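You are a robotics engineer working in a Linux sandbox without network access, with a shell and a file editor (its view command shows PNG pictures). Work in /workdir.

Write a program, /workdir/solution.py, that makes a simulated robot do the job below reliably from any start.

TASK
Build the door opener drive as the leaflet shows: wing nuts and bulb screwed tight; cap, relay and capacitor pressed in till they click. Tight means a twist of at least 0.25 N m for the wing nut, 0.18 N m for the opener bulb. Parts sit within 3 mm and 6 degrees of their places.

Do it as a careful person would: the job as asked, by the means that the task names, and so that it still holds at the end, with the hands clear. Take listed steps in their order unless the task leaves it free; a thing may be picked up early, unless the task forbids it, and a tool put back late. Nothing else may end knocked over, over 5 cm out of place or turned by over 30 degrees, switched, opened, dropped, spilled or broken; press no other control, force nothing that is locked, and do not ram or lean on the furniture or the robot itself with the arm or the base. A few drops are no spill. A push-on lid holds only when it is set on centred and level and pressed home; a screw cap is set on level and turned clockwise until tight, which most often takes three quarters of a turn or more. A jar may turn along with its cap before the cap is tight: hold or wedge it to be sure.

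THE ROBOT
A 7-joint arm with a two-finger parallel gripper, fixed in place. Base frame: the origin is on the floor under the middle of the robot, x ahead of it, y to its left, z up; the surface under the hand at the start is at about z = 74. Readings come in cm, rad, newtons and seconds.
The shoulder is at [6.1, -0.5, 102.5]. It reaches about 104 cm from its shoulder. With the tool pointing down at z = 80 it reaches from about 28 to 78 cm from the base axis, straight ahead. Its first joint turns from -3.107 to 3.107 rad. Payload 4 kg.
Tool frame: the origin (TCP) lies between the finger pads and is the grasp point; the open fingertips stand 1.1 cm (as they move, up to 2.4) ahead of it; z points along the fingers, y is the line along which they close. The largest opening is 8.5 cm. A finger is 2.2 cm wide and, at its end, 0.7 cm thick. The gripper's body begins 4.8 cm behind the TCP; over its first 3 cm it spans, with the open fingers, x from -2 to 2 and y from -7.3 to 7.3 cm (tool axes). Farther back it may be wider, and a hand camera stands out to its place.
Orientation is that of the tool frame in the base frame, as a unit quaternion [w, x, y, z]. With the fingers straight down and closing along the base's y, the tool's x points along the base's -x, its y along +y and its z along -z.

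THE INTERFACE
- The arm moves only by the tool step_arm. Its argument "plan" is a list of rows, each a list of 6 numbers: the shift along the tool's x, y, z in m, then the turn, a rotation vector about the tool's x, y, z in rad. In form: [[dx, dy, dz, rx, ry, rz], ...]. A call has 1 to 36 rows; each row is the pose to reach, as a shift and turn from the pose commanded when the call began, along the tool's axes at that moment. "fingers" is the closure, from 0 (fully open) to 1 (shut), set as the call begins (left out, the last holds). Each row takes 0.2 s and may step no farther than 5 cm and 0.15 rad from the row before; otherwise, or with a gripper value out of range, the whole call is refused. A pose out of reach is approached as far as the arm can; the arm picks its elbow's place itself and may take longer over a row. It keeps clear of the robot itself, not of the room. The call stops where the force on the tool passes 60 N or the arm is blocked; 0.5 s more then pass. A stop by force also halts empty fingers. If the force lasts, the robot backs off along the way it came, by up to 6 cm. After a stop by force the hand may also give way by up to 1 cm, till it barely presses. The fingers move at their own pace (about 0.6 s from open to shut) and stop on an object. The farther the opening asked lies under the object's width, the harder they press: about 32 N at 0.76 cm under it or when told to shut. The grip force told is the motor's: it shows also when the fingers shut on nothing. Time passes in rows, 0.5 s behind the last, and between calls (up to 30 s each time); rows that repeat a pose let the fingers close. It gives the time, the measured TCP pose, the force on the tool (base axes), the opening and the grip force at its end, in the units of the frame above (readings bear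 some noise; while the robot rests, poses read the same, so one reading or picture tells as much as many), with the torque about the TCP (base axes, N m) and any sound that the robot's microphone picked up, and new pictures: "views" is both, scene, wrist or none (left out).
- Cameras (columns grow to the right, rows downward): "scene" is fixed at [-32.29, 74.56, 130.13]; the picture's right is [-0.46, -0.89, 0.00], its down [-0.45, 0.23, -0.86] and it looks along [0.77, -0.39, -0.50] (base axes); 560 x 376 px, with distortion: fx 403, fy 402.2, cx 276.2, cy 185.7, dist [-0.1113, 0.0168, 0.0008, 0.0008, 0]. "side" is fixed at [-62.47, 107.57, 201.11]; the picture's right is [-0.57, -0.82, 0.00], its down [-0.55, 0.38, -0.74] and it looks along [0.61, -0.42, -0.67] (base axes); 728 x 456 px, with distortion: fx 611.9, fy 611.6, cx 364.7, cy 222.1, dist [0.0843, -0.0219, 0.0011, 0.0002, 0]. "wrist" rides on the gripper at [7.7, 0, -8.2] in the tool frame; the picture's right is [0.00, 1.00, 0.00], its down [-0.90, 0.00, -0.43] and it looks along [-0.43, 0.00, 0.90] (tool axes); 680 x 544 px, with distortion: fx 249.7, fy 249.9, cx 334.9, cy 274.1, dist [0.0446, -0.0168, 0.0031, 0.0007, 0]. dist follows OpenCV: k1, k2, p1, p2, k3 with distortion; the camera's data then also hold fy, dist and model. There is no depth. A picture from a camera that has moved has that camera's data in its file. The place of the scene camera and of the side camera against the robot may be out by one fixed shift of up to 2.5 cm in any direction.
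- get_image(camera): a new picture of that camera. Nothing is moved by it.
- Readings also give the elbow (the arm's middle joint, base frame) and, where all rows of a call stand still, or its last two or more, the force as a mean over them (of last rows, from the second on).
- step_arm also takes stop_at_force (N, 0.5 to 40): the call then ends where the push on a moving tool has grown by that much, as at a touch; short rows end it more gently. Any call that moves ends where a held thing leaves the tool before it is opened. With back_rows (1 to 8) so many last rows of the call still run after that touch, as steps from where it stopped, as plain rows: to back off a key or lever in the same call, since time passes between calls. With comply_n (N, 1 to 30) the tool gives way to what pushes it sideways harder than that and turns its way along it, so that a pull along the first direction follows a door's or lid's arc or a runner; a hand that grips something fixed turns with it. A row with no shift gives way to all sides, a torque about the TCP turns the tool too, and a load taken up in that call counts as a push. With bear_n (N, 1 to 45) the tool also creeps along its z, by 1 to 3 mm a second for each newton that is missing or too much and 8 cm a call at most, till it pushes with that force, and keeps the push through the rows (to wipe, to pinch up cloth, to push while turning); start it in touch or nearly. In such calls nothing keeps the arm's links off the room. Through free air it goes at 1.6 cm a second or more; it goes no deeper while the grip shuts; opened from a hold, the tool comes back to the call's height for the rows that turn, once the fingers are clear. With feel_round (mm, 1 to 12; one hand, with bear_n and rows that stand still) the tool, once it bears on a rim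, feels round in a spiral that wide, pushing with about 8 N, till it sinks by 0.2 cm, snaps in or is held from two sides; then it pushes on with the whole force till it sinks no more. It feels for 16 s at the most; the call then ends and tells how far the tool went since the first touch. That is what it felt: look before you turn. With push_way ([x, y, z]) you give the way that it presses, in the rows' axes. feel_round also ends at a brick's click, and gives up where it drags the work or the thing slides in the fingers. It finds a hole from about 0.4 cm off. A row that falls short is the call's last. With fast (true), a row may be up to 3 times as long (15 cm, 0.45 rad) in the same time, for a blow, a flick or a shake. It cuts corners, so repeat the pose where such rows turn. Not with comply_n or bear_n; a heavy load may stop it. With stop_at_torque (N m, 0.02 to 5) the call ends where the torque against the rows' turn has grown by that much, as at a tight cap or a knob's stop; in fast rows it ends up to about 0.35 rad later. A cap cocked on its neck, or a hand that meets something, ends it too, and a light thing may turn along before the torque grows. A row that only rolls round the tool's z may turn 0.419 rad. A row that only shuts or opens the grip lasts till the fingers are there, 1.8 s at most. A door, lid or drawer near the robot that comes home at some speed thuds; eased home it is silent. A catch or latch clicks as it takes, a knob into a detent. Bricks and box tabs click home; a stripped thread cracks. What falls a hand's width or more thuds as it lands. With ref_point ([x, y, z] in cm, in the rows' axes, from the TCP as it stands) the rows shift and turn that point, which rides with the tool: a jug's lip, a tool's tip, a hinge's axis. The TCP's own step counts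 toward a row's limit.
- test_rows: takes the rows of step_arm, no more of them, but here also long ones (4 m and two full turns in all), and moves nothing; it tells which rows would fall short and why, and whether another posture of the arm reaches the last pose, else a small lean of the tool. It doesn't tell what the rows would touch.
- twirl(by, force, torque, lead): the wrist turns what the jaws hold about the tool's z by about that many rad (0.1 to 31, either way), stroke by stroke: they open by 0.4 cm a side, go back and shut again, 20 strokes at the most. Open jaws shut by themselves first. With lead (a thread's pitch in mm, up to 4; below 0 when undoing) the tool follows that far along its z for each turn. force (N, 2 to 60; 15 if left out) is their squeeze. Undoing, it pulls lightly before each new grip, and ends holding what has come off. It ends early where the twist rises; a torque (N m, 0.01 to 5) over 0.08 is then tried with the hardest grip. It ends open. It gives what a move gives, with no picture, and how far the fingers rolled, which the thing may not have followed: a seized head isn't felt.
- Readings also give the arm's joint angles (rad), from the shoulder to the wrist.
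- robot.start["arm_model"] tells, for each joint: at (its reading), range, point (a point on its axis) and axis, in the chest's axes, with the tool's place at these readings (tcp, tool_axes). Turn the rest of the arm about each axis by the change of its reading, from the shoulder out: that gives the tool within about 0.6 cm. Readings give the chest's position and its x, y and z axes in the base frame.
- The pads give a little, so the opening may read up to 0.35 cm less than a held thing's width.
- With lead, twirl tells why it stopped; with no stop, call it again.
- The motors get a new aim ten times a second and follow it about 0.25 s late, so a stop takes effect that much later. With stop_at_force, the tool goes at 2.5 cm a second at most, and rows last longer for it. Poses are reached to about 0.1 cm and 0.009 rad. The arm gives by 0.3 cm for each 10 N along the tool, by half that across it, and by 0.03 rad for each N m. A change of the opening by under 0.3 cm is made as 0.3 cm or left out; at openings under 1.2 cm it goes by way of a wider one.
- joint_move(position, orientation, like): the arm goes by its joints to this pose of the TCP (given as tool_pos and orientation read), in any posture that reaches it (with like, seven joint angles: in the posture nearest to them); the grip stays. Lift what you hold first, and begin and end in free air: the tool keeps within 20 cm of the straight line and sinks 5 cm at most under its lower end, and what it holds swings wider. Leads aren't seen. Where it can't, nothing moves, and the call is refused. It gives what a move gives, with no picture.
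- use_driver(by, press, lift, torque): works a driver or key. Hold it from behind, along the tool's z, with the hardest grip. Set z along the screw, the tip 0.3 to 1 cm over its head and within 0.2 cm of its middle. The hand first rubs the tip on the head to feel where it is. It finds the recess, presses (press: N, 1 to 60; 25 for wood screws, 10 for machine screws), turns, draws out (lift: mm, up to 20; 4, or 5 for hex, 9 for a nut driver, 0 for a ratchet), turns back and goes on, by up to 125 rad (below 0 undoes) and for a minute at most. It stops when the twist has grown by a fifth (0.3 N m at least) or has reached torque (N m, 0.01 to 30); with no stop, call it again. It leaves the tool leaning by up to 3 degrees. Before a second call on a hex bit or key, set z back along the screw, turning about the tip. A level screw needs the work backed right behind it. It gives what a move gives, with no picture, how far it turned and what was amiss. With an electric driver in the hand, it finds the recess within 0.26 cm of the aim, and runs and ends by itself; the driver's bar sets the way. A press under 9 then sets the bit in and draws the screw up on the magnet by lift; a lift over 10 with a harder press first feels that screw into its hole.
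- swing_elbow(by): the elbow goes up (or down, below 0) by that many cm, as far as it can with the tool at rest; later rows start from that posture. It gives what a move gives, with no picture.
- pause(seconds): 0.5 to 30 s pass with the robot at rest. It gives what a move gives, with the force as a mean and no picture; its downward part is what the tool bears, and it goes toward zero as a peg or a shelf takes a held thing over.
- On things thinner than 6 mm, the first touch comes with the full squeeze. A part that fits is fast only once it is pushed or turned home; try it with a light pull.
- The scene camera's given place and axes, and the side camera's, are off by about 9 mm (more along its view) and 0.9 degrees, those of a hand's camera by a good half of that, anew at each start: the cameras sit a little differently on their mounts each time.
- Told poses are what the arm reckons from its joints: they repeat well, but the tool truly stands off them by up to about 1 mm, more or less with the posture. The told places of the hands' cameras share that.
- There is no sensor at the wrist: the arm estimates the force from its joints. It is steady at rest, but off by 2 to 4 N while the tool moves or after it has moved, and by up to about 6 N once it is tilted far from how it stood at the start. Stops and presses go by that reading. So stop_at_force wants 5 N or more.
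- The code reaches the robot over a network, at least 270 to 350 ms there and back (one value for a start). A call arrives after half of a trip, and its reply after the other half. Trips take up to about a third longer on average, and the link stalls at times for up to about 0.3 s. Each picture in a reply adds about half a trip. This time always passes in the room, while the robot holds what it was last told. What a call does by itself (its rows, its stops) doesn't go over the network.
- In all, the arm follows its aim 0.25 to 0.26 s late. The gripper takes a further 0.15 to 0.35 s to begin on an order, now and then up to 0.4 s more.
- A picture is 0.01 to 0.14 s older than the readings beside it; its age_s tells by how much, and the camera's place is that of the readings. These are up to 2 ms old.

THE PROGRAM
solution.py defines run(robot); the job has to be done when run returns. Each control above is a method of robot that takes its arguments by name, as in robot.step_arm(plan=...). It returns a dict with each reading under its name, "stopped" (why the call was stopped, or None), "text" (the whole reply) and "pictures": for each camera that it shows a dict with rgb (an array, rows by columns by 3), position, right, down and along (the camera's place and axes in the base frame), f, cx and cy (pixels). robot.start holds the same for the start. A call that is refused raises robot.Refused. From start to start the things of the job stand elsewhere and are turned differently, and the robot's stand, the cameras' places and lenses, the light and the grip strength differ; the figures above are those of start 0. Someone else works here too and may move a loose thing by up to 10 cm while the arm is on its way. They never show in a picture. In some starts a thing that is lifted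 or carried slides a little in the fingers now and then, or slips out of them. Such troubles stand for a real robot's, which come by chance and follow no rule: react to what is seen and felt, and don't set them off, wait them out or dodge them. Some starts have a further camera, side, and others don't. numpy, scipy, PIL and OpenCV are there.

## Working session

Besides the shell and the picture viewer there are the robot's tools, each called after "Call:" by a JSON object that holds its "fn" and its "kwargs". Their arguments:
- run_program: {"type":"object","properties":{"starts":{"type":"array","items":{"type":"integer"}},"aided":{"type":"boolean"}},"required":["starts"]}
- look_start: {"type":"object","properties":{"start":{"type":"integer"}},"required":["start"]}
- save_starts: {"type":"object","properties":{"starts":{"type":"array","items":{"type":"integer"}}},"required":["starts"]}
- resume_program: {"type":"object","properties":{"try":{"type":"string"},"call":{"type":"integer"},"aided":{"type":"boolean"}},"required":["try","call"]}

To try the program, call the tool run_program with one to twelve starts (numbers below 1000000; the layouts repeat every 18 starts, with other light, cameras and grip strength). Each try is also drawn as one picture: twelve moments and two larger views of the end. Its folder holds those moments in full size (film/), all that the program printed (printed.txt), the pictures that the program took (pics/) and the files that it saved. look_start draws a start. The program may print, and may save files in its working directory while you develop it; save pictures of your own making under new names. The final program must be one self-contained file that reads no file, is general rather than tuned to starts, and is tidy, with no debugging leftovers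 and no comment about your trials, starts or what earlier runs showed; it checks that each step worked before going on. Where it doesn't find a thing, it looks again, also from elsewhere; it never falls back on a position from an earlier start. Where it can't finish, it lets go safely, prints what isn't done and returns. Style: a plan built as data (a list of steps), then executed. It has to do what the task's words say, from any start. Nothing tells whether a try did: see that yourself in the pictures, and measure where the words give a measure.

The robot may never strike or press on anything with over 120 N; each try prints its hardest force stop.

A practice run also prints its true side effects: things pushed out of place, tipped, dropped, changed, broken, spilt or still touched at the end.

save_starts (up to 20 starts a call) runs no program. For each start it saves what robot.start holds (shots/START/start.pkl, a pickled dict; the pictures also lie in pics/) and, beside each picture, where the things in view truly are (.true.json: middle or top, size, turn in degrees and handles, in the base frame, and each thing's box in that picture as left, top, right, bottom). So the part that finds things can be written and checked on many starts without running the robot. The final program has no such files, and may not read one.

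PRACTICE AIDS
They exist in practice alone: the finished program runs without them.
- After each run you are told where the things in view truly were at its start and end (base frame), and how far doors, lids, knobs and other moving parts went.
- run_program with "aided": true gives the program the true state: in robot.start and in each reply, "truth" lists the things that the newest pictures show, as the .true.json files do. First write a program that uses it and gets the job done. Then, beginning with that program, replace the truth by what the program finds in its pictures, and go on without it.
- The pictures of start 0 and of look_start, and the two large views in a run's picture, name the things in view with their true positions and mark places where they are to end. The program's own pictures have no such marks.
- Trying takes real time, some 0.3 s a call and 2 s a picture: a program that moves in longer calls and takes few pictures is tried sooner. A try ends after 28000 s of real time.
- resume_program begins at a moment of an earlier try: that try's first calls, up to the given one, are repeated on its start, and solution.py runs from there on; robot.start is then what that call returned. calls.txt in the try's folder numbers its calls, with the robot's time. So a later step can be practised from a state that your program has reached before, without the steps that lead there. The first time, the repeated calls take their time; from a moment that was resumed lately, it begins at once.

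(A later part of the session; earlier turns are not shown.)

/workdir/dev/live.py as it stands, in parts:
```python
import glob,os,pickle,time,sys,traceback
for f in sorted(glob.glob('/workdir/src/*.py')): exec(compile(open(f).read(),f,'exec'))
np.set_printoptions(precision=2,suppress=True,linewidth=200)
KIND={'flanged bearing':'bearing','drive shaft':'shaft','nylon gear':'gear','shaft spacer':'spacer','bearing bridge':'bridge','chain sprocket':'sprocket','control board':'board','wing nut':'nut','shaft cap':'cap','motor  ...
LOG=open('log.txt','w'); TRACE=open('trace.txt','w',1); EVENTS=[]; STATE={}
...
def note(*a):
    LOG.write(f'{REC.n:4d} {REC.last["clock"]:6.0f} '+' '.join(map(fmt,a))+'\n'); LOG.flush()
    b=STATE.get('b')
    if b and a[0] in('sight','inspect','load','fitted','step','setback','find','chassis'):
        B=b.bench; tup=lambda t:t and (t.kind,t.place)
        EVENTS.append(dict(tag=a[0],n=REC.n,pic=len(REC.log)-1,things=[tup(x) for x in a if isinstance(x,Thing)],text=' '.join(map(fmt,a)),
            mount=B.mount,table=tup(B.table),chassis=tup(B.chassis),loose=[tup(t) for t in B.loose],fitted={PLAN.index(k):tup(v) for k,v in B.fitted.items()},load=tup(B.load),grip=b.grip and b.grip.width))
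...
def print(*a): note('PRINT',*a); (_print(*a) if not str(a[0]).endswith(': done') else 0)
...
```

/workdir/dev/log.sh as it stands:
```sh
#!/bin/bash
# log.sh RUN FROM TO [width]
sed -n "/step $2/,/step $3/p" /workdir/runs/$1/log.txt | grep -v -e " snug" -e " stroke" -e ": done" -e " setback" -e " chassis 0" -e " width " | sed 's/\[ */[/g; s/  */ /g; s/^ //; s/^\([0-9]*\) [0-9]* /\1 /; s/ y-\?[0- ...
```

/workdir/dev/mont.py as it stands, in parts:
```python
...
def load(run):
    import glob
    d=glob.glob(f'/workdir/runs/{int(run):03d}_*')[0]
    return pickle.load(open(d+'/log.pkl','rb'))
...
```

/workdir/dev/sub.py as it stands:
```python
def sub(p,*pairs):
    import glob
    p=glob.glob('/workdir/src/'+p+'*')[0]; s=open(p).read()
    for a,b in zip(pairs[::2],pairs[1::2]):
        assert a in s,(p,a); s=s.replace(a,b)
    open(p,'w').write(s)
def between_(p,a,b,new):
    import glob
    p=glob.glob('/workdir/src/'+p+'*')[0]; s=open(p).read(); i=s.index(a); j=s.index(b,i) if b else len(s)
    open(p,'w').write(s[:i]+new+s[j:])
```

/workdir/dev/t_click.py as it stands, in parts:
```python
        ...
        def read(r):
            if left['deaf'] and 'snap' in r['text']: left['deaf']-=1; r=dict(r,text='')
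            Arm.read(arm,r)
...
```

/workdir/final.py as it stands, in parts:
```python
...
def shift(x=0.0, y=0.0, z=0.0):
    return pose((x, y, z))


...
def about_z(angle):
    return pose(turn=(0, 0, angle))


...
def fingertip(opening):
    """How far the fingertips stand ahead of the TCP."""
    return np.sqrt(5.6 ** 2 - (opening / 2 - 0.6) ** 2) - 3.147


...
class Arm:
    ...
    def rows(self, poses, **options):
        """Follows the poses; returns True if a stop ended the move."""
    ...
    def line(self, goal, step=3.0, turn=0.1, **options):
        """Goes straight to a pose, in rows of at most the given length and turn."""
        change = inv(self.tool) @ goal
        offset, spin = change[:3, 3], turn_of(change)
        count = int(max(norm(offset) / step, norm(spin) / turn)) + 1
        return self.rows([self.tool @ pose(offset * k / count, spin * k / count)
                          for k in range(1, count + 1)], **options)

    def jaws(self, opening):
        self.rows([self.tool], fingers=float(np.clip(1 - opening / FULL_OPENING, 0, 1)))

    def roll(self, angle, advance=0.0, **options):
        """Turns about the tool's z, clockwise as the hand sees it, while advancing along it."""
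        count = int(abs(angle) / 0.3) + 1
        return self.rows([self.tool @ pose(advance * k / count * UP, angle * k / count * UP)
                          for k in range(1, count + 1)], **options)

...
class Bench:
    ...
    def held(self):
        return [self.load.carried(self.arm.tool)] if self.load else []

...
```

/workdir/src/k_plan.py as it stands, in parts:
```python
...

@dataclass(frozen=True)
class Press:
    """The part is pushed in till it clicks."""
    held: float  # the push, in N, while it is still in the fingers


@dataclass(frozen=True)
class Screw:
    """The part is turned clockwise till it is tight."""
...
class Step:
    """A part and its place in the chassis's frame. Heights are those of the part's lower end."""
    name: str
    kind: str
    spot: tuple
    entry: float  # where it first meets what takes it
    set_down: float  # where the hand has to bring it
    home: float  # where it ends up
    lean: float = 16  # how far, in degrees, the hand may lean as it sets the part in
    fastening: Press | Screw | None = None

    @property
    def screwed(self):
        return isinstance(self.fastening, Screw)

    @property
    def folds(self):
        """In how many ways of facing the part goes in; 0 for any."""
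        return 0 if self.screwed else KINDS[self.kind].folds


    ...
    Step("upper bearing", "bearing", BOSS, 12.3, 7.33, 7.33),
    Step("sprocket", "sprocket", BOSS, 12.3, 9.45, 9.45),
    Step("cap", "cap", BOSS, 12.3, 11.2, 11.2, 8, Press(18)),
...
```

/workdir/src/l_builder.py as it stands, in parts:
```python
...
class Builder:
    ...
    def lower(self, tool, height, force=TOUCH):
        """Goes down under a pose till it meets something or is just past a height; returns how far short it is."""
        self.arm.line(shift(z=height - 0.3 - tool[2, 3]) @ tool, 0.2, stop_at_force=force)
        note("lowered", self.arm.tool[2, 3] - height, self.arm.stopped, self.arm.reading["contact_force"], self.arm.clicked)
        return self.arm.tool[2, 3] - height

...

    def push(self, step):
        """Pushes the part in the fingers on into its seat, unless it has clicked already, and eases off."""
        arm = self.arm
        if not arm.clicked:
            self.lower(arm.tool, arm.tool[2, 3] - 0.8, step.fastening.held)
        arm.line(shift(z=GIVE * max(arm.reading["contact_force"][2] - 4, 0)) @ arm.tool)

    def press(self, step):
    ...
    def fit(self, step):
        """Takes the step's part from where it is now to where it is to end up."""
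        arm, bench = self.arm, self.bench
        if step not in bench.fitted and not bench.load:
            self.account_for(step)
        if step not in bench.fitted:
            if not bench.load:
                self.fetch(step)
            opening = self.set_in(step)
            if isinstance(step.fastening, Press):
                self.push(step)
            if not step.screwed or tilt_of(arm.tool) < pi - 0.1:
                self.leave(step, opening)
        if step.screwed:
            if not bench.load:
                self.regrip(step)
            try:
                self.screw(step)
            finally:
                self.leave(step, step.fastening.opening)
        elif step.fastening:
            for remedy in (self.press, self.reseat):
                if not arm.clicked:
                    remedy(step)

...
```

```bash
cd /workdir && dev/log.sh 065_start86 cap zzz 170 | grep -v "sight\|inspect\|carry\|shaft"; grep -n "stop_at_force': \(18\|22\|28\)" -A2 runs/065_start86/trace.txt | cut -c1-170
```

```text
54 step cap deaf
68 load 0.60 <[45.59 33.57 88.89] tilt1.6 yaw-120 err[-0.01 -0.03 -0.01] t0> pic21 [-0.17 0. 0.01] [-0. 1.5 0. ]
70 lowered 0.05 None [-0.1 -1.4 5.5] False
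71 >> heard: snap
71 lowered 0.66 None [-2.5 -3.1 21. ] False
75 fitted cap 0.65 <[45.74 33.74 85.96] tilt0.4 yaw-120 err[-0.06 -0.06 -0.04] t1> pic22 [0.06 0.07 -0.02]
79 lowered 1.15 None [-3.4 -3. 23.1] False
82 fitted cap 0.63 <[45.71 33.72 86.04] tilt1.1 yaw-121 err[0.01 0.02 0.04] t0> pic23 [0.02 0.04 0.06]
87 lowered 0.80 STOP [-1.5 -0.8 1.6] False
89 >> heard: pop
106 PRINT cap: the cap has not clicked
121 load 0.68 <[45.63 33.66 88.87] tilt0.7 yaw-60 err[0.03 -0.04 -0.03] t0> pic28 [-0.02 -0.08 -0.02] [-0. 0.7 0.1]
123 lowered 0.09 STOP [-0.2 -1.4 2.1] False
124 >> heard: snap
124 lowered 0.67 None [-1.4 -3.6 18.6] True
128 fitted cap 0.60 <[45.73 33.75 86.06] tilt0.9 yaw-60 err[-0.07 0.05 0.06] t0> pic29 [0.02 0.06 0.09]
128 OK cap
128 step capacitor deaf
150 REFUSED joint_move it found no way there; nothing moved
156 load 0.57 <[52.28 22.14 81.16] tilt0.5 yaw180 err[-0.12 -0.06 -0.04] t0> pic34 [-0.01 0.03 0.14] [0.1 -0.4 0.1]
158 lowered 0.03 None [-0.1 -0.5 3.6] False
159 >> heard: snap
159 lowered 0.68 STOP [1. 0.4 0.9] False
163 fitted capacitor 0.79 <[52.45 22.17 77.5 ] tilt1.1 yaw179 err[0.05 -0.03 -0. ] t0> pic35 [0.07 0.09 0. ]
168 lowered 1.18 STOP [-0.8 -0.2 2.4] False
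171 fitted capacitor 0.80 <[52.45 22.21 77.41] tilt1.6 yaw179 err[0.05 0.01 -0.09] t0> pic36 [-0. 0.14 -0.09]
176 lowered 0.80 STOP [1.1 0. 0.6] False
178 >> heard: pop
192 PRINT capacitor: the capacitor has not clicked
206 load 0.57 <[52.29 22.02 81.23] tilt0.4 yaw60 err[-0.01 0.02 -0.07] t0> pic41 [0.15 0.04 0.05] [0.1 0.6 -0. ]
208 lowered -0.02 STOP [0. 0.1 3.8] False
209 >> heard: snap
209 lowered 0.65 STOP [-0.1 0.2 2.5] True
213 fitted capacitor 0.78 <[52.21 22.09 77.48] tilt1.4 yaw59 err[-0.09 -0.11 -0.02] t0> pic42 [0.05 -0.11 -0.02]
213 OK capacitor
213 step relay weak
225 load 0.65 <[35.15 38.36 78.71] tilt2.2 yaw-135 err[-0.15 -0.14 -0.19] t0> pic44 [-0.15 0. 0.17] [-0. 2.2 -0.2]
227 lowered -0.02 None [-0.2 0. 7. ] False
230 fitted relay 0.76 <[35.16 38.45 76.52] tilt1.4 yaw-135 err[-0.14 -0.05 -0.08] t0> pic45 [0. 0. 0.04]
234 >> heard: snap
234 lowered 1.22 STOP [0.2 -2.6 2.8] True
237 fitted relay 0.79 <[35.16 38.5 76.44] tilt1.5 yaw-135 err[-0.04 -0. -0.06] t0> pic46 [0.01 0.02 -0.03]
237 OK relay
71:71 step_arm 6 {'stop_at_force': 18} [0.0, 0.0, 1.1, 0.0, -0.0, 0.0] -> [45.93, 33.93, 87.99] F[-2.5, -3.1, 21.0] w1.76 q[0.69, 0.68, -0.02, 1.45, 0.02, 1.04, 0.33] 
72-72 step_arm 1 {} [-0.0, -0.0, -0.5, 0.0, 0.0, 0.0] -> [45.91, 33.93, 87.98] F[-0.2, -2.3, 14.1] w1.76 q[0.69, 0.68, -0.02, 1.45, 0.02, 1.04, 0.33] 
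73-73 step_arm 1 {'fingers': 0.56} [0.0, 0.0, 0.0, 0.0, 0.0, 0.0] -> [45.89, 33.92, 87.99] F[0.3, 0.1, 1.3] w3.79 q[0.69, 0.67, -0.02, 1.45, 0.02, 1.04, 0.33] 
--
79:79 step_arm 15 {'stop_at_force': 28} [-0.0, -0.0, 3.0, -0.1, 0.0, -0.0] -> [45.79, 33.74, 89.1] F[-3.4, -3.0, 23.1] w0.0 q[0.64, 0.64, -0.1, 1.48, 0.07, 1.01, 0.55] 
80-80 step_arm 6 {} [0.0, -0.0, -6.6, 0.6, -0.5, -0.0] -> [45.65, 33.77, 94.28] F[0.5, 0.4, -0.2] w0.0 q[0.63, 0.59, -0.11, 1.39, 0.06, 1.17, 0.56] 
81-81 step_arm 1 {'fingers': 0.53} [0.0, 0.0, 0.0, 0.0, -0.0, 0.0] -> [45.66, 33.77, 94.28] F[0.5, 0.4, 0.1] w4.0 q[0.63, 0.59, -0.11, 1.38, 0.06, 1.17, 0.56] 
--
87:87 step_arm 6 {'stop_at_force': 18} [-0.0, -0.0, 1.1, 0.0, -0.0, -0.0] -> [45.81, 33.83, 88.14] F[-1.5, -0.8, 1.6] w1.81 q[0.64, 0.64, -0.11, 1.51, 0.08, 0.97, 0.54] s
88-88 step_arm 1 {} [-0.0, 0.0, 0.0, 0.0, -0.0, 0.0] -> [45.78, 33.77, 88.13] F[0.3, 0.0, 0.5] w1.81 q[0.63, 0.64, -0.11, 1.51, 0.08, 0.96, 0.54] 
89-89 step_arm 8 {} [0.1, 0.0, -3.6, -0.0, 0.0, -0.0] -> [45.77, 33.76, 91.76] F[0.2, -0.1, -1.0] w1.76 q[0.63, 0.6, -0.12, 1.46, 0.08, 1.06, 0.55] 
--
124:124 step_arm 6 {'stop_at_force': 18} [0.0, 0.0, 1.1, -0.0, 0.0, -0.0] -> [45.72, 33.9, 88.08] F[-1.4, -3.6, 18.6] w1.76 q[0.71, 0.65, 0.0, 1.48, 0.02, 1.0, 1.38] 
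125-125 step_arm 1 {} [-0.0, 0.0, -0.4, 0.0, -0.0, 0.0] -> [45.73, 33.9, 88.08] F[-0.4, -2.5, 12.2] w1.76 q[0.71, 0.66, 0.0, 1.48, 0.02, 1.0, 1.38] 
126-126 step_arm 1 {'fingers': 0.56} [-0.0, 0.0, 0.0, -0.0, 0.0, 0.0] -> [45.73, 33.88, 88.09] F[0.0, -1.2, 2.4] w3.79 q[0.71, 0.65, -0.0, 1.48, 0.02, 1.0, 1.38] 
--
159:159 step_arm 6 {'stop_at_force': 18} [0.5, 0.0, 1.0, 0.0, 0.0, -0.0] -> [53.07, 22.23, 80.15] F[1.0, 0.4, 0.9] w3.4 q[0.34, 1.12, -0.0, 0.9, -0.17, 1.61, -0.3] stoppe
160-160 step_arm 1 {} [-0.0, 0.0, 0.0, -0.0, 0.0, 0.0] -> [53.07, 22.23, 80.15] F[1.1, 0.5, 0.4] w3.4 q[0.34, 1.12, -0.0, 0.9, -0.17, 1.61, -0.3] 
161-161 step_arm 1 {'fingers': 0.36} [-0.0, 0.0, 0.0, -0.0, 0.0, 0.0] -> [53.12, 22.22, 80.14] F[0.4, 0.7, 0.2] w5.36 q[0.34, 1.12, -0.0, 0.9, -0.17, 1.61, -0.3] 
--
168:168 step_arm 16 {'stop_at_force': 28} [-0.1, -0.0, 3.0, 0.4, -0.1, 0.0] -> [52.28, 22.11, 83.0] F[-0.8, -0.2, 2.4] w0.0 q[0.43, 0.7, -0.03, 1.58, 0.04, 0.84, 0.55] st
169-169 step_arm 6 {} [0.1, 0.1, -6.5, 0.2, 0.5, 0.1] -> [52.26, 22.18, 89.53] F[-1.9, -0.7, -0.6] w0.0 q[0.42, 0.61, -0.04, 1.52, 0.04, 0.99, 0.55] 
170-170 step_arm 1 {'fingers': 0.53} [0.0, 0.0, 0.0, -0.0, 0.0, 0.0] -> [52.28, 22.16, 89.51] F[-1.9, -0.6, -0.5] w4.0 q[0.42, 0.61, -0.04, 1.52, 0.04, 0.99, 0.55] 
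--
176:176 step_arm 6 {'stop_at_force': 18} [-0.0, -0.0, 1.1, -0.0, 0.0, 0.0] -> [52.38, 22.17, 80.11] F[1.1, 0.0, 0.6] w3.36 q[0.4, 0.75, -0.06, 1.62, 0.04, 0.75, 0.56] sto
177-177 step_arm 1 {} [0.0, 0.0, 0.0, -0.0, 0.0, 0.0] -> [52.38, 22.17, 80.11] F[0.6, 0.2, 0.3] w3.36 q[0.4, 0.75, -0.06, 1.62, 0.04, 0.75, 0.56] 
178-178 step_arm 10 {} [0.1, 0.0, -4.5, -0.0, 0.0, 0.0] -> [52.47, 22.2, 84.6] F[0.9, -0.5, -1.2] w3.36 q[0.39, 0.68, -0.06, 1.58, 0.03, 0.86, 0.56] 
--
209:209 step_arm 6 {'stop_at_force': 18} [0.0, -0.0, 1.1, -0.0, -0.0, -0.0] -> [52.28, 22.18, 80.14] F[-0.1, 0.2, 2.5] w3.4 q[0.46, 0.75, 0.04, 1.59, -0.04, 0.79, -2.5] s
210-210 step_arm 1 {} [0.0, 0.0, 0.0, 0.0, 0.0, -0.0] -> [52.28, 22.18, 80.14] F[-0.1, 0.2, 2.0] w3.4 q[0.46, 0.75, 0.04, 1.59, -0.04, 0.79, -2.5] 
211-211 step_arm 1 {'fingers': 0.36} [0.0, 0.0, 0.0, 0.0, 0.0, -0.0] -> [52.3, 22.18, 80.15] F[0.5, 0.7, 1.1] w5.36 q[0.46, 0.76, 0.03, 1.58, -0.05, 0.8, -2.49] 
--
234:234 step_arm 15 {'stop_at_force': 28} [-0.1, -0.1, 3.0, 0.4, -0.6, -0.6] -> [35.07, 38.34, 80.43] F[0.2, -2.6, 2.8] w0.0 q[0.91, 0.69, -0.01, 1.73, 0.01, 0.7, -0.15] 
235-235 step_arm 6 {} [0.2, -0.0, -6.5, 0.2, 0.4, 0.3] -> [35.12, 38.43, 86.9] F[-0.7, 2.3, -0.6] w0.0 q[0.91, 0.58, -0.02, 1.67, 0.02, 0.87, -0.15] 
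236-236 step_arm 1 {'fingers': 0.53} [0.0, 0.0, 0.0, -0.0, -0.0, 0.0] -> [35.12, 38.43, 86.86] F[-0.5, 2.3, -0.5] w4.0 q[0.91, 0.58, -0.02, 1.67, 0.02, 0.87, -0.15] 
```

```bash
cd /workdir && cat > solution.py <<'EOF'
import glob
for f in sorted(glob.glob('/workdir/src/*.py')): exec(compile(open(f).read().replace('note(','print('),f,'exec'))
def run(robot):
    arm=Arm(robot)
    def show(tag):
        arm.rows([arm.tool],views='both')
        r=arm.reading; y={k['name']:k['yaw'] for k in r['truth']}
        s,g,p=y.get('drive shaft'),y.get('nylon gear'),y.get('chain sprocket')
        m=lambda a,b: None if a is None or b is None else (a-b+30)%60-30
        print(tag, s,g,p,'gear',m(g,s),'sprocket',m(p,s), r['torque'][2], r['width'])
    show('start')
    c=[k for k in arm.reading['truth'] if k['name']=='chain sprocket'][0]['centre']
    goal=arm.tool.copy(); goal[:3,3]=(c[0],c[1],74+9.45+1.2-0.5+fingertip(2.4))
    print(arm.tool.round(2))
    arm.line(shift(z=3)@goal); arm.line(goal,0.5,stop_at_force=10); arm.jaws(0); show('grip')
    for sign in (1,-1):
        arm.roll(sign*0.42)
        for k in range(7):
            arm.roll(sign*0.041); show(sign)
EOF
```

```text
(no output)
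```

Call:
{"fn": "resume_program", "kwargs": {"try": "055_start86", "call": 353, "aided": true}}

```text
start 86: the program ran to its end; ended at 974 s after 35 calls; force stops 0; side effects: do sprocket is still touched; picture: runs/066_start86/film.png
truly, at the start (base frame, cm): flanged bearing middle [35.4, 20.4, 75.0], turned -66.0 degrees; flanged bearing middle [24.7, 44.4, 75.0], turned -108.0 degrees; drive shaft middle [37.8, 59.1, 80.4], turned -45.0 degrees; nylon gear middle [33.1, 51.6, 75.6], turned 125.0 degrees; shaft spacer middle [37.9, 66.5, 74.6], turned 121.0 degrees; bearing bridge middle [24.4, 63.3, 75.3], turned 45.0 degrees; chain sprocket middle [38.3, 14.5, 74.8], turned 159.0 degrees; control board middle [80.9, 19.0, 74.9], turned -62.0 degrees; wing nut middle [72.0, -5.4, 75.0], turned 31.0 degrees; wing nut middle [64.1, 16.0, 75.0], turned -46.0 degrees; shaft cap middle [47.4, 13.3, 74.8], turned 149.0 degrees; motor capacitor middle [65.2, 9.1, 75.7], turned -124.0 degrees; motor relay middle [73.3, 11.1, 75.5], turned 170.0 degrees; opener bulb middle [87.2, 0.9, 75.9], turned 104.0 degrees; opener chassis middle [48.1, 34.0, 78.6], turned -45.0 degrees
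truly, at the end (base frame, cm): flanged bearing middle [45.8, 33.7, 82.4], turned 91.0 degrees; drive shaft middle [45.7, 33.7, 80.3], turned 70.0 degrees; nylon gear middle [45.7, 33.7, 78.5], turned -178.0 degrees; shaft spacer middle [45.7, 33.7, 80.7], turned 92.0 degrees; bearing bridge middle [45.7, 33.7, 82.2], turned -45.0 degrees; chain sprocket middle [45.8, 33.7, 84.3], turned 19.0 degrees; control board middle [80.9, 19.0, 74.9], turned -62.0 degrees; wing nut middle [49.8, 29.6, 83.6], turned -31.0 degrees; wing nut middle [41.6, 37.8, 83.6], turned 90.0 degrees; shaft cap middle [47.4, 13.3, 74.8], turned 149.0 degrees; motor capacitor middle [65.2, 9.1, 75.7], turned -124.0 degrees; motor relay middle [73.3, 11.1, 75.5], turned 170.0 degrees; opener bulb middle [87.2, 0.9, 75.9], turned 104.0 degrees; opener chassis middle [48.1, 34.0, 78.6], turned -45.0 degrees; leaflet middle [65.9, 57.5, 87.3], turned -63.0 degrees
start 76.0 -165.0 19.0 gear -1.0 sprocket 3.0 0.01 4.44
[[-7.000e-02  1.000e+00 -0.000e+00  4.568e+01]
 [ 1.000e+00  7.000e-02  0.000e+00  3.382e+01]
 [ 0.000e+00 -0.000e+00 -1.000e+00  9.275e+01]
 [ 0.000e+00  0.000e+00  0.000e+00  1.000e+00]]
grip 76.0 -165.0 19.0 gear -1.0 sprocket 3.0 -0.02 2.32
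1 61.0 -171.0 -7.0 gear 8.0 sprocket -8.0 -0.16 2.32
1 58.0 -173.0 -10.0 gear 9.0 sprocket -8.0 0.07 2.32
1 56.0 -175.0 -12.0 gear 9.0 sprocket -8.0 -0.05 2.32
1 54.0 -178.0 -15.0 gear 8.0 sprocket -9.0 0.03 2.32
1 51.0 180.0 -17.0 gear 9.0 sprocket -8.0 0.04 2.32
1 49.0 177.0 -20.0 gear 8.0 sprocket -9.0 0.12 2.32
1 46.0 175.0 -22.0 gear 9.0 sprocket -8.0 0.01 2.32
-1 56.0 175.0 5.0 gear -1.0 sprocket 9.0 -0.09 2.32
-1 59.0 175.0 7.0 gear -4.0 sprocket 8.0 -0.21 2.32
-1 61.0 175.0 9.0 gear -6.0 sprocket 8.0 -0.05 2.32
-1 63.0 175.0 12.0 gear -8.0 sprocket 9.0 -0.04 2.32
-1 65.0 177.0 14.0 gear -8.0 sprocket 9.0 -0.05 2.32
-1 68.0 180.0 16.0 gear -8.0 sprocket 8.0 -0.09 2.32
-1 70.0 -178.0 19.0 gear -8.0 sprocket 9.0 -0.15 2.32
```

```bash
cd /workdir && python - <<'EOF'
exec(open('/workdir/dev/sub.py').read())
sub('k_plan',
'''@dataclass(frozen=True)
class Step:''','''@dataclass(frozen=True)
class Rock:
    """The part is turned to and fro, which leaves it and the gear in the middle of their play on the shaft."""
    play: float  # how far either of them can turn on the hexagon, each way


@dataclass(frozen=True)
class Step:''',
'''    fastening: Press | Screw | None = None
''','''    fastening: Press | Screw | Rock | None = None

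    @property
    def pressed(self):
        return isinstance(self.fastening, Press)
''',
'''BOSS, 12.3, 9.45, 9.45),''','''BOSS, 12.3, 9.45, 9.45, 16, Rock(radians(8.4))),''')
sub('l_builder',
'''    def push(self, step):
        """Pushes the part in the fingers on into its seat, unless it has clicked already, and eases off."""
        arm = self.arm
        if not arm.clicked:
            self.lower(arm.tool, arm.tool[2, 3] - 0.8, step.fastening.held)
        arm.line(shift(z=GIVE * max(arm.reading["contact_force"][2] - 4, 0)) @ arm.tool)
''','''    def ease_off(self):
        """Takes most of the hand's push off what it bears on."""
        self.arm.line(shift(z=GIVE * max(self.arm.reading["contact_force"][2] - 3, 0)) @ self.arm.tool)

    def rock(self, step):
        """Takes up both plays one way with the part in the fingers, then gives back half of each in turn."""
        self.ease_off()
        start, axis = self.arm.tool, shift(*self.bench.held()[0].middle)
        for plays in (-2.2, 2, -1, 0):
            self.arm.line(axis @ about_z(plays * step.fastening.play) @ inv(axis) @ start)
            note("rocked", self.arm.reading["torque"], self.arm.reading["contact_force"], self.arm.opening)

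    def push(self, step):
        """Pushes the part in the fingers on into its seat, unless it has clicked already."""
        if not self.arm.clicked:
            self.lower(self.arm.tool, self.arm.tool[2, 3] - 0.8, step.fastening.held)
        self.ease_off()
''',
'''            if isinstance(step.fastening, Press):
                self.push(step)
''','''            if step.pressed:
                self.push(step)
            elif isinstance(step.fastening, Rock):
                self.rock(step)
''',
'''        elif step.fastening:
''','''        elif step.pressed:
''')
EOF
cat > dev/yaws.py <<'EOF'
import sys,glob,pickle
for d in sorted(sum((glob.glob('/workdir/runs/'+a+'*') for a in sys.argv[1:]),[])):
    log=pickle.load(open(d+'/log.pkl','rb')); out=[]
    for r in log:
        y={k['name']:k for k in r.get('truth',[])}
        s,g,p=[y.get(n) for n in('drive shaft','nylon gear','chain sprocket')]
        if s and g and p and p['centre'][2]>84 and p['centre'][2]<84.5:
            m=lambda a,b:int((a['yaw']-b['yaw']+30)%60-30); v=(m(g,s),m(p,s))
            if not out or out[-1]!=v: out.append(v)
    print(d[-12:],out)
EOF
cat > solution.py <<'EOF'
RESUME=None; STOP=None
exec(open('/workdir/dev/live.py').read())
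EOF
python dev/yaws.py 047 048; python dev/build.py | tail -5
```

```text
_start100003 [(0, 1), (1, 3), (0, 2)]
/047_start57 [(-6, 1), (-4, 0)]
/047_start58 [(0, 6), (0, 3)]
/047_start59 [(0, 4), (-2, 0)]
/048_start11 [(0, 5), (-1, 4)]
/048_start14 [(0, -2), (-1, -3), (0, -2)]
/048_start30 [(1, 0), (0, -1)]
s/048_start4 [(3, -7), (2, -6), (3, -5)]
used once: []
lines 2559 long: []
```

Call:
{"fn": "run_program", "kwargs": {"starts": [76,77,82,86], "aided": true}}

```text
start 76: the program ran to its end; ended at 1515 s after 592 calls; force stops 0; side effects: none; picture: runs/067_start76/film.png
truly, at the start (base frame, cm): flanged bearing middle [21.5, 36.9, 75.0], turned -20.0 degrees; flanged bearing middle [7.3, 70.0, 75.0], turned 34.0 degrees; drive shaft middle [30.7, 66.1, 80.4], turned -45.0 degrees; nylon gear middle [13.2, 55.3, 75.6], turned -14.0 degrees; shaft spacer middle [45.6, 58.6, 74.6], turned -84.0 degrees; bearing bridge middle [17.3, 70.4, 75.3], turned 45.0 degrees; chain sprocket middle [57.3, 27.7, 74.8], turned -139.0 degrees; control board middle [63.5, 7.2, 74.8], turned -54.0 degrees; wing nut middle [51.6, 4.6, 75.0], turned 49.0 degrees; wing nut middle [59.4, 19.5, 75.0], turned 137.0 degrees; shaft cap middle [41.2, 17.2, 74.8], turned 87.0 degrees; motor capacitor middle [73.6, 12.9, 75.7], turned -14.0 degrees; motor relay middle [68.3, 16.8, 75.5], turned -135.0 degrees; opener bulb middle [51.2, 14.0, 75.9], turned -62.0 degrees; opener chassis middle [41.0, 41.0, 78.6], turned -45.0 degrees
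truly, at the end (base frame, cm): flanged bearing middle [38.7, 40.8, 75.8], turned -120.0 degrees; flanged bearing middle [38.7, 40.9, 82.4], turned -71.0 degrees; drive shaft middle [38.7, 40.9, 80.4], turned 136.0 degrees; nylon gear middle [38.7, 40.9, 78.5], turned 137.0 degrees; shaft spacer middle [38.7, 40.9, 80.7], turned -89.0 degrees; bearing bridge middle [38.7, 40.9, 82.2], turned -45.0 degrees; chain sprocket middle [38.7, 40.9, 84.3], turned -104.0 degrees; control board middle [45.6, 45.7, 77.9], turned -45.0 degrees; wing nut middle [34.6, 44.9, 83.6], turned 153.0 degrees; wing nut middle [42.8, 36.7, 83.6], turned -21.0 degrees; shaft cap middle [38.7, 40.9, 86.0], turned -83.0 degrees; motor capacitor middle [45.4, 29.3, 77.5], turned -11.0 degrees; motor relay middle [28.3, 45.6, 76.5], turned 45.0 degrees; opener bulb middle [52.5, 35.9, 79.4], turned 109.0 degrees; opener chassis middle [41.0, 41.0, 78.6], turned -45.0 degrees
calls 589 pics 106 clock 1514.7 real 749 MB 339

start 77: the program ran to its end; ended at 1619 s after 621 calls; force stops 0; side effects: none; picture: runs/067_start77/film.png
truly, at the start (base frame, cm): flanged bearing middle [22.7, 43.1, 75.0], turned 102.0 degrees; flanged bearing middle [43.1, 60.5, 75.0], turned -41.0 degrees; drive shaft middle [37.8, 59.1, 80.4], turned -45.0 degrees; nylon gear middle [28.7, 51.8, 75.6], turned 19.0 degrees; shaft spacer middle [13.2, 63.2, 74.6], turned 59.0 degrees; bearing bridge middle [24.4, 63.3, 75.3], turned 45.0 degrees; chain sprocket middle [63.9, 39.9, 74.8], turned 45.0 degrees; control board middle [73.3, 10.0, 74.8], turned -6.0 degrees; wing nut middle [48.7, 9.3, 75.0], turned 137.0 degrees; wing nut middle [37.6, 18.6, 75.0], turned 130.0 degrees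; shaft cap middle [57.2, -2.8, 74.8], turned 69.0 degrees; motor capacitor middle [62.1, 4.1, 75.7], turned -97.0 degrees; motor relay middle [79.3, -2.5, 75.5], turned -159.0 degrees; opener bulb middle [85.3, 26.9, 75.9], turned 171.0 degrees; opener chassis middle [48.1, 34.0, 78.6], turned -45.0 degrees
truly, at the end (base frame, cm): flanged bearing middle [45.7, 33.8, 75.8], turned 13.0 degrees; flanged bearing middle [45.7, 33.8, 82.4], turned -44.0 degrees; drive shaft middle [45.7, 33.8, 80.3], turned -49.0 degrees; nylon gear middle [45.7, 33.8, 78.5], turned 131.0 degrees; shaft spacer middle [45.7, 33.8, 80.7], turned 124.0 degrees; bearing bridge middle [45.7, 33.7, 82.2], turned 135.0 degrees; chain sprocket middle [45.7, 33.7, 84.3], turned -109.0 degrees; control board middle [52.7, 38.6, 77.9], turned -45.0 degrees; wing nut middle [49.9, 29.6, 83.6], turned -33.0 degrees; wing nut middle [41.7, 37.8, 83.6], turned -114.0 degrees; shaft cap middle [45.7, 33.8, 86.0], turned -158.0 degrees; motor capacitor middle [52.5, 22.2, 77.5], turned 0.0 degrees; motor relay middle [35.4, 38.5, 76.5], turned -135.0 degrees; opener bulb middle [59.6, 28.8, 79.4], turned 111.0 degrees; opener chassis middle [48.1, 34.0, 78.6], turned -45.0 degrees; leaflet middle [66.0, 65.1, 87.3], turned -59.0 degrees
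left wing nut: the part has slipped out of the fingers
calls 620 pics 114 clock 1619.2 real 807 MB 367

start 82: the program ran to its end; ended at 1455 s after 578 calls; force stops 0; side effects: none; picture: runs/067_start82/film.png
truly, at the start (base frame, cm): flanged bearing middle [16.9, 61.0, 75.0], turned 29.0 degrees; flanged bearing middle [7.5, 62.8, 75.0], turned 162.0 degrees; drive shaft middle [30.7, 66.1, 80.4], turned -45.0 degrees; nylon gear middle [34.1, 77.5, 75.6], turned -94.0 degrees; shaft spacer middle [14.0, 55.9, 74.6], turned 121.0 degrees; bearing bridge middle [17.3, 70.4, 75.3], turned 45.0 degrees; chain sprocket middle [54.8, 48.3, 74.8], turned -162.0 degrees; control board middle [74.6, 17.2, 78.1], turned 114.0 degrees; wing nut middle [63.4, 36.9, 75.0], turned -51.0 degrees; wing nut middle [59.2, 5.3, 75.0], turned -161.0 degrees; shaft cap middle [56.2, 28.0, 74.8], turned 142.0 degrees; motor capacitor middle [39.3, 19.4, 75.7], turned 45.0 degrees; motor relay middle [69.3, 9.5, 75.5], turned -67.0 degrees; opener bulb middle [72.2, 33.8, 75.9], turned 86.0 degrees
truly, at the end (base frame, cm): flanged bearing middle [38.7, 40.9, 75.8], turned -160.0 degrees; flanged bearing middle [38.7, 40.9, 82.4], turned 23.0 degrees; drive shaft middle [38.7, 40.9, 80.3], turned 145.0 degrees; nylon gear middle [38.7, 40.9, 78.5], turned -34.0 degrees; shaft spacer middle [38.7, 40.9, 80.7], turned -55.0 degrees; bearing bridge middle [38.7, 40.9, 82.2], turned -45.0 degrees; chain sprocket middle [38.7, 40.9, 84.3], turned 85.0 degrees; control board middle [45.7, 45.7, 77.9], turned -45.0 degrees; wing nut middle [42.8, 36.7, 83.6], turned 121.0 degrees; wing nut middle [34.6, 44.9, 83.6], turned -34.0 degrees; shaft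 cap middle [38.7, 40.9, 86.0], turned -124.0 degrees; motor capacitor middle [45.4, 29.3, 77.5], turned -32.0 degrees; motor relay middle [28.3, 45.6, 76.5], turned 44.0 degrees; opener bulb middle [52.5, 35.9, 79.4], turned 88.0 degrees; opener chassis middle [41.0, 41.0, 78.6], turned -45.0 degrees
calls 578 pics 103 clock 1455.2 real 744 MB 360

start 86: the program ran to its end; ended at 1477 s after 586 calls; force stops 0; side effects: none; picture: runs/067_start86/film.png
truly, at the start (base frame, cm): flanged bearing middle [35.4, 20.4, 75.0], turned -66.0 degrees; flanged bearing middle [24.7, 44.4, 75.0], turned -108.0 degrees; drive shaft middle [37.8, 59.1, 80.4], turned -45.0 degrees; nylon gear middle [33.1, 51.6, 75.6], turned 125.0 degrees; shaft spacer middle [37.9, 66.5, 74.6], turned 121.0 degrees; bearing bridge middle [24.4, 63.3, 75.3], turned 45.0 degrees; chain sprocket middle [38.3, 14.5, 74.8], turned 159.0 degrees; control board middle [80.9, 19.0, 74.9], turned -62.0 degrees; wing nut middle [72.0, -5.4, 75.0], turned 31.0 degrees; wing nut middle [64.1, 16.0, 75.0], turned -46.0 degrees; shaft cap middle [47.4, 13.3, 74.8], turned 149.0 degrees; motor capacitor middle [65.2, 9.1, 75.7], turned -124.0 degrees; motor relay middle [73.3, 11.1, 75.5], turned 170.0 degrees; opener bulb middle [87.2, 0.9, 75.9], turned 104.0 degrees; opener chassis middle [48.1, 34.0, 78.6], turned -45.0 degrees
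truly, at the end (base frame, cm): flanged bearing middle [45.7, 33.7, 75.8], turned -164.0 degrees; flanged bearing middle [45.8, 33.8, 82.4], turned 128.0 degrees; drive shaft middle [45.7, 33.8, 80.4], turned 75.0 degrees; nylon gear middle [45.8, 33.8, 78.5], turned -164.0 degrees; shaft spacer middle [45.8, 33.8, 80.7], turned 110.0 degrees; bearing bridge middle [45.7, 33.8, 82.2], turned 135.0 degrees; chain sprocket middle [45.8, 33.9, 84.3], turned 135.0 degrees; control board middle [52.8, 38.6, 77.9], turned -45.0 degrees; wing nut middle [49.8, 29.6, 83.6], turned -134.0 degrees; wing nut middle [41.6, 37.8, 83.6], turned 87.0 degrees; shaft cap middle [45.8, 33.8, 86.0], turned -42.0 degrees; motor capacitor middle [52.4, 22.2, 77.5], turned 0.0 degrees; motor relay middle [35.3, 38.5, 76.5], turned -135.0 degrees; opener bulb middle [59.6, 28.8, 79.4], turned 108.0 degrees; opener chassis middle [48.0, 33.9, 78.6], turned -45.0 degrees; leaflet middle [65.9, 57.5, 87.3], turned -63.0 degrees
calls 585 pics 106 clock 1476.5 real 756 MB 343
```

```bash
cd /workdir && python dev/yaws.py 067; for s in 76 77 82 86; do echo == $s; grep -E "rocked|heard|>>|PRINT [a-z ]*: [^d]" runs/067_start$s/log.txt | cut -c1-120; awk '/step capacitor/{p=1} p' runs/067_start$s/log.txt | grep -E "lowered|carry" | cut -c1-130; done
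```

```text
/067_start76 [(2, 0), (1, 0)]
/067_start77 [(0, 0)]
/067_start82 [(3, 4), (2, 1), (1, 0)]
/067_start86 [(2, 2), (1, 0)]
== 76
 348    909 rocked [-0.11  0.17  0.1 ] [0.  0.4 5.3] 2.32
 349    911 rocked [ 0.21 -0.26  0.07] [-0.9 -0.4  8.4] 2.32
 350    913 rocked [0.07 0.11 0.01] [0.7 0.7 6. ] 2.32
 351    914 rocked [-0.09  0.    0.1 ] [-0.2  2.1  8.9] 2.32
 370    965   >> heard: snap
 565   1460   >> heard: snap
 584   1505   >> heard: snap
 526   1353 carry w6.2 0>0 c0.4 open8.2/8.2 seat=False
 551   1425 carry w3.4 60>30 c5.6 open5.4/5.4 seat=True
 564   1457 lowered 0.02 STOP [0.9 2.7 3.1] False
 565   1460 lowered 0.70 STOP [0.9 3.2 3.5] True
 573   1477 carry w2.78 0>0 c0.4 open4.8/4.8 seat=True
 583   1503 lowered -0.00 None [-0.2 -0.3  6.8] False
 584   1505 lowered 0.70 None [-3.4 -6.2 24.1] True
== 77
 193    543   >> stopped in row 6: the held thing left the tool; the commanded pose is now the measured one
 193    543 PRINT left wing nut: the part has slipped out of the fingers
 382   1004 rocked [-0.09  0.03 -0.16] [-2.3 -1.4  3.2] 2.40
 383   1007 rocked [-0.23 -0.02 -0.13] [-1.7  1.8  2.8] 2.40
 384   1008 rocked [-0.14  0.09  0.02] [-1.2  0.4  4. ] 2.40
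 385   1010 rocked [ 0.    0.24 -0.07] [0.1 0.4 3.2] 2.40
 403   1059   >> heard: snap
 596   1574   >> heard: snap
 615   1610   >> heard: snap
 585   1544 carry w3.4 60>30 c5.5 open5.4/5.4 seat=True
 595   1572 lowered 0.01 None [-1.7 -1.3  5.1] False
 596   1574 lowered 0.67 STOP [-3.1 -0.7 -0.1] True
 604   1587 carry w2.78 7>7 c1.1 open4.8/4.8 seat=True
 614   1608 lowered 0.12 STOP [-0.7  1.3  1.5] False
 615   1610 lowered 0.68 None [-3.3 -3.1 21.6] True
== 82
 388   1004   >> stopped in row 4: it sank and bears again, or is held from two sides; the commanded pose is now the mea
 391   1008 rocked [-0.47  0.31  0.02] [1.2 2.7 5.2] 2.30
 392   1010 rocked [-0.16  0.12  0.16] [-1.9  3.   3.9] 2.30
 393   1012 rocked [-0.13  0.11  0.08] [-0.7  2.5  4.2] 2.30
 394   1013 rocked [-0.31 -0.12  0.08] [-2.6  3.4  5.2] 2.30
 413   1067   >> heard: snap
 554   1410   >> heard: snap
 573   1446   >> heard: snap
 543   1380 carry w3.4 45>45 c6.1 open5.4/5.4 seat=True
 553   1408 lowered 0.06 None [-0.3 -0.1  9.5] False
 554   1410 lowered 0.66 STOP [0.  1.6 4.4] True
 562   1423 carry w2.78 0>0 c0.4 open4.8/4.8 seat=True
 572   1444 lowered 0.04 None [-2.1 -0.5  6.9] False
 573   1446 lowered 0.67 None [-5.5 -5.6 25.2] True
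== 86
 350    914 rocked [-0.14 -0.17  0.03] [-1.6 -0.2  0.8] 2.32
 351    916 rocked [ 0.43 -0.36  0.04] [ 0.4 -2.2  0.5] 2.32
 352    918 rocked [ 0.12  0.07 -0.03] [ 0.3 -0.7 -0.5] 2.32
 353    919 rocked [0.37 0.16 0.  ] [ 1.2 -1.3 -1.6] 2.32
 372    959   >> heard: snap
 562   1434   >> heard: snap
 580   1468   >> heard: snap
 547   1400 carry w3.4 60>30 c5.6 open5.4/5.4 seat=True
 561   1432 lowered 0.04 STOP [-1.6  0.4  2. ] False
 562   1434 lowered 0.66 STOP [-3.2  1.6  2. ] True
 569   1445 carry w2.78 0>0 c0.4 open4.8/4.8 seat=True
 579   1466 lowered 0.11 STOP [-0.7 -0.2  2.8] False
 580   1468 lowered 0.69 None [-4.9 -4.4 20.8] True
```

View /workdir/runs/067_start86/film.png

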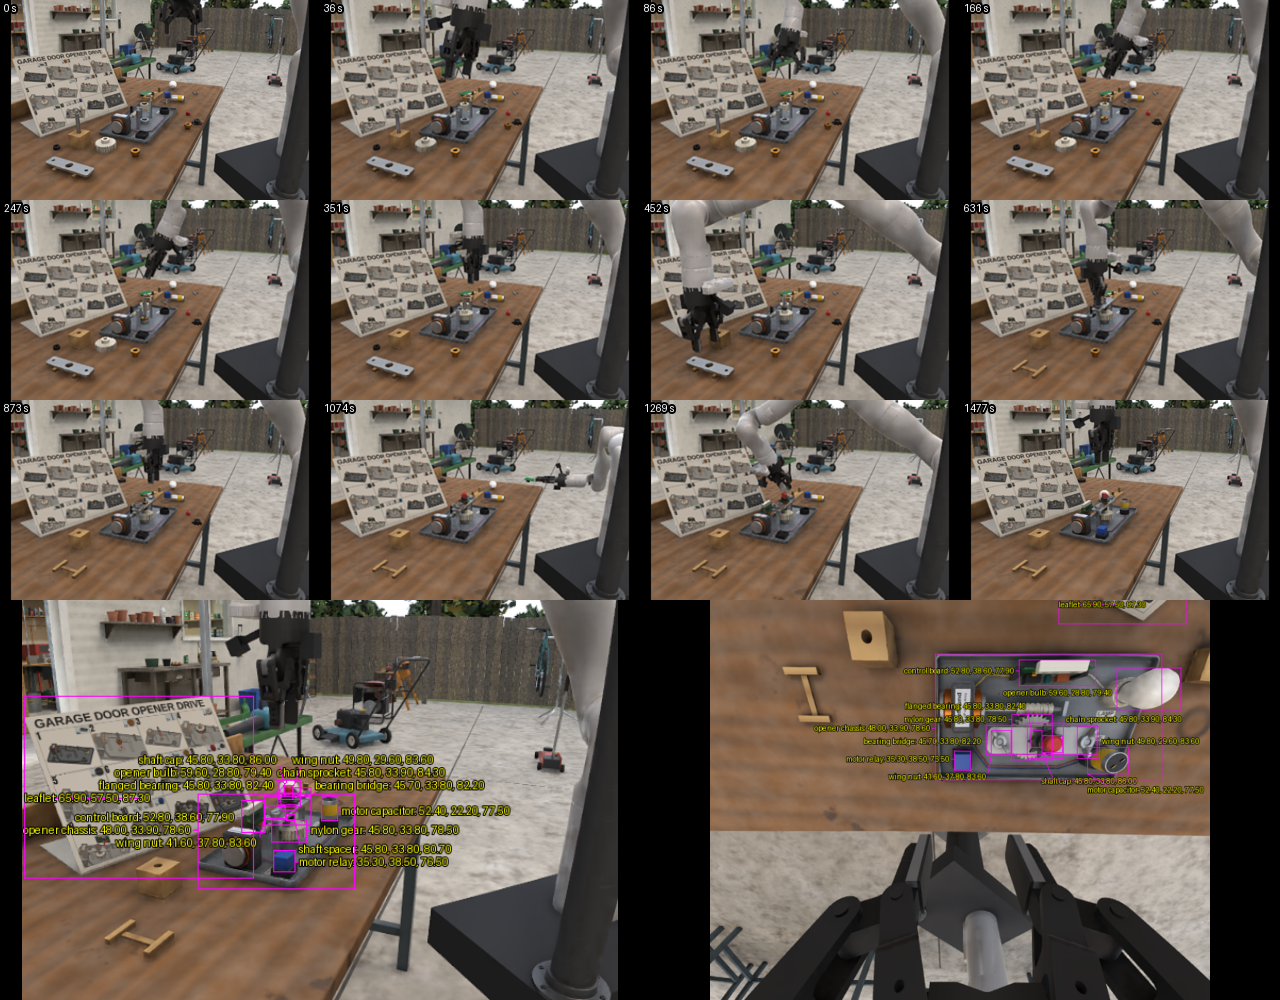

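```bash
cd /workdir && python dev/build.py install && cp -r src dev/src_067 && cp solution.py dev/final_068.py && md5sum solution.py && grep -c "note(" solution.py; grep -n "open(\|truth\|pickle\|/workdir" solution.py; python -c "import solution; print('ok')"
```

```text
used once: []
lines 2559 long: []
9ed666a757d067a935c7a89f4825ead4  solution.py
0
ok
```

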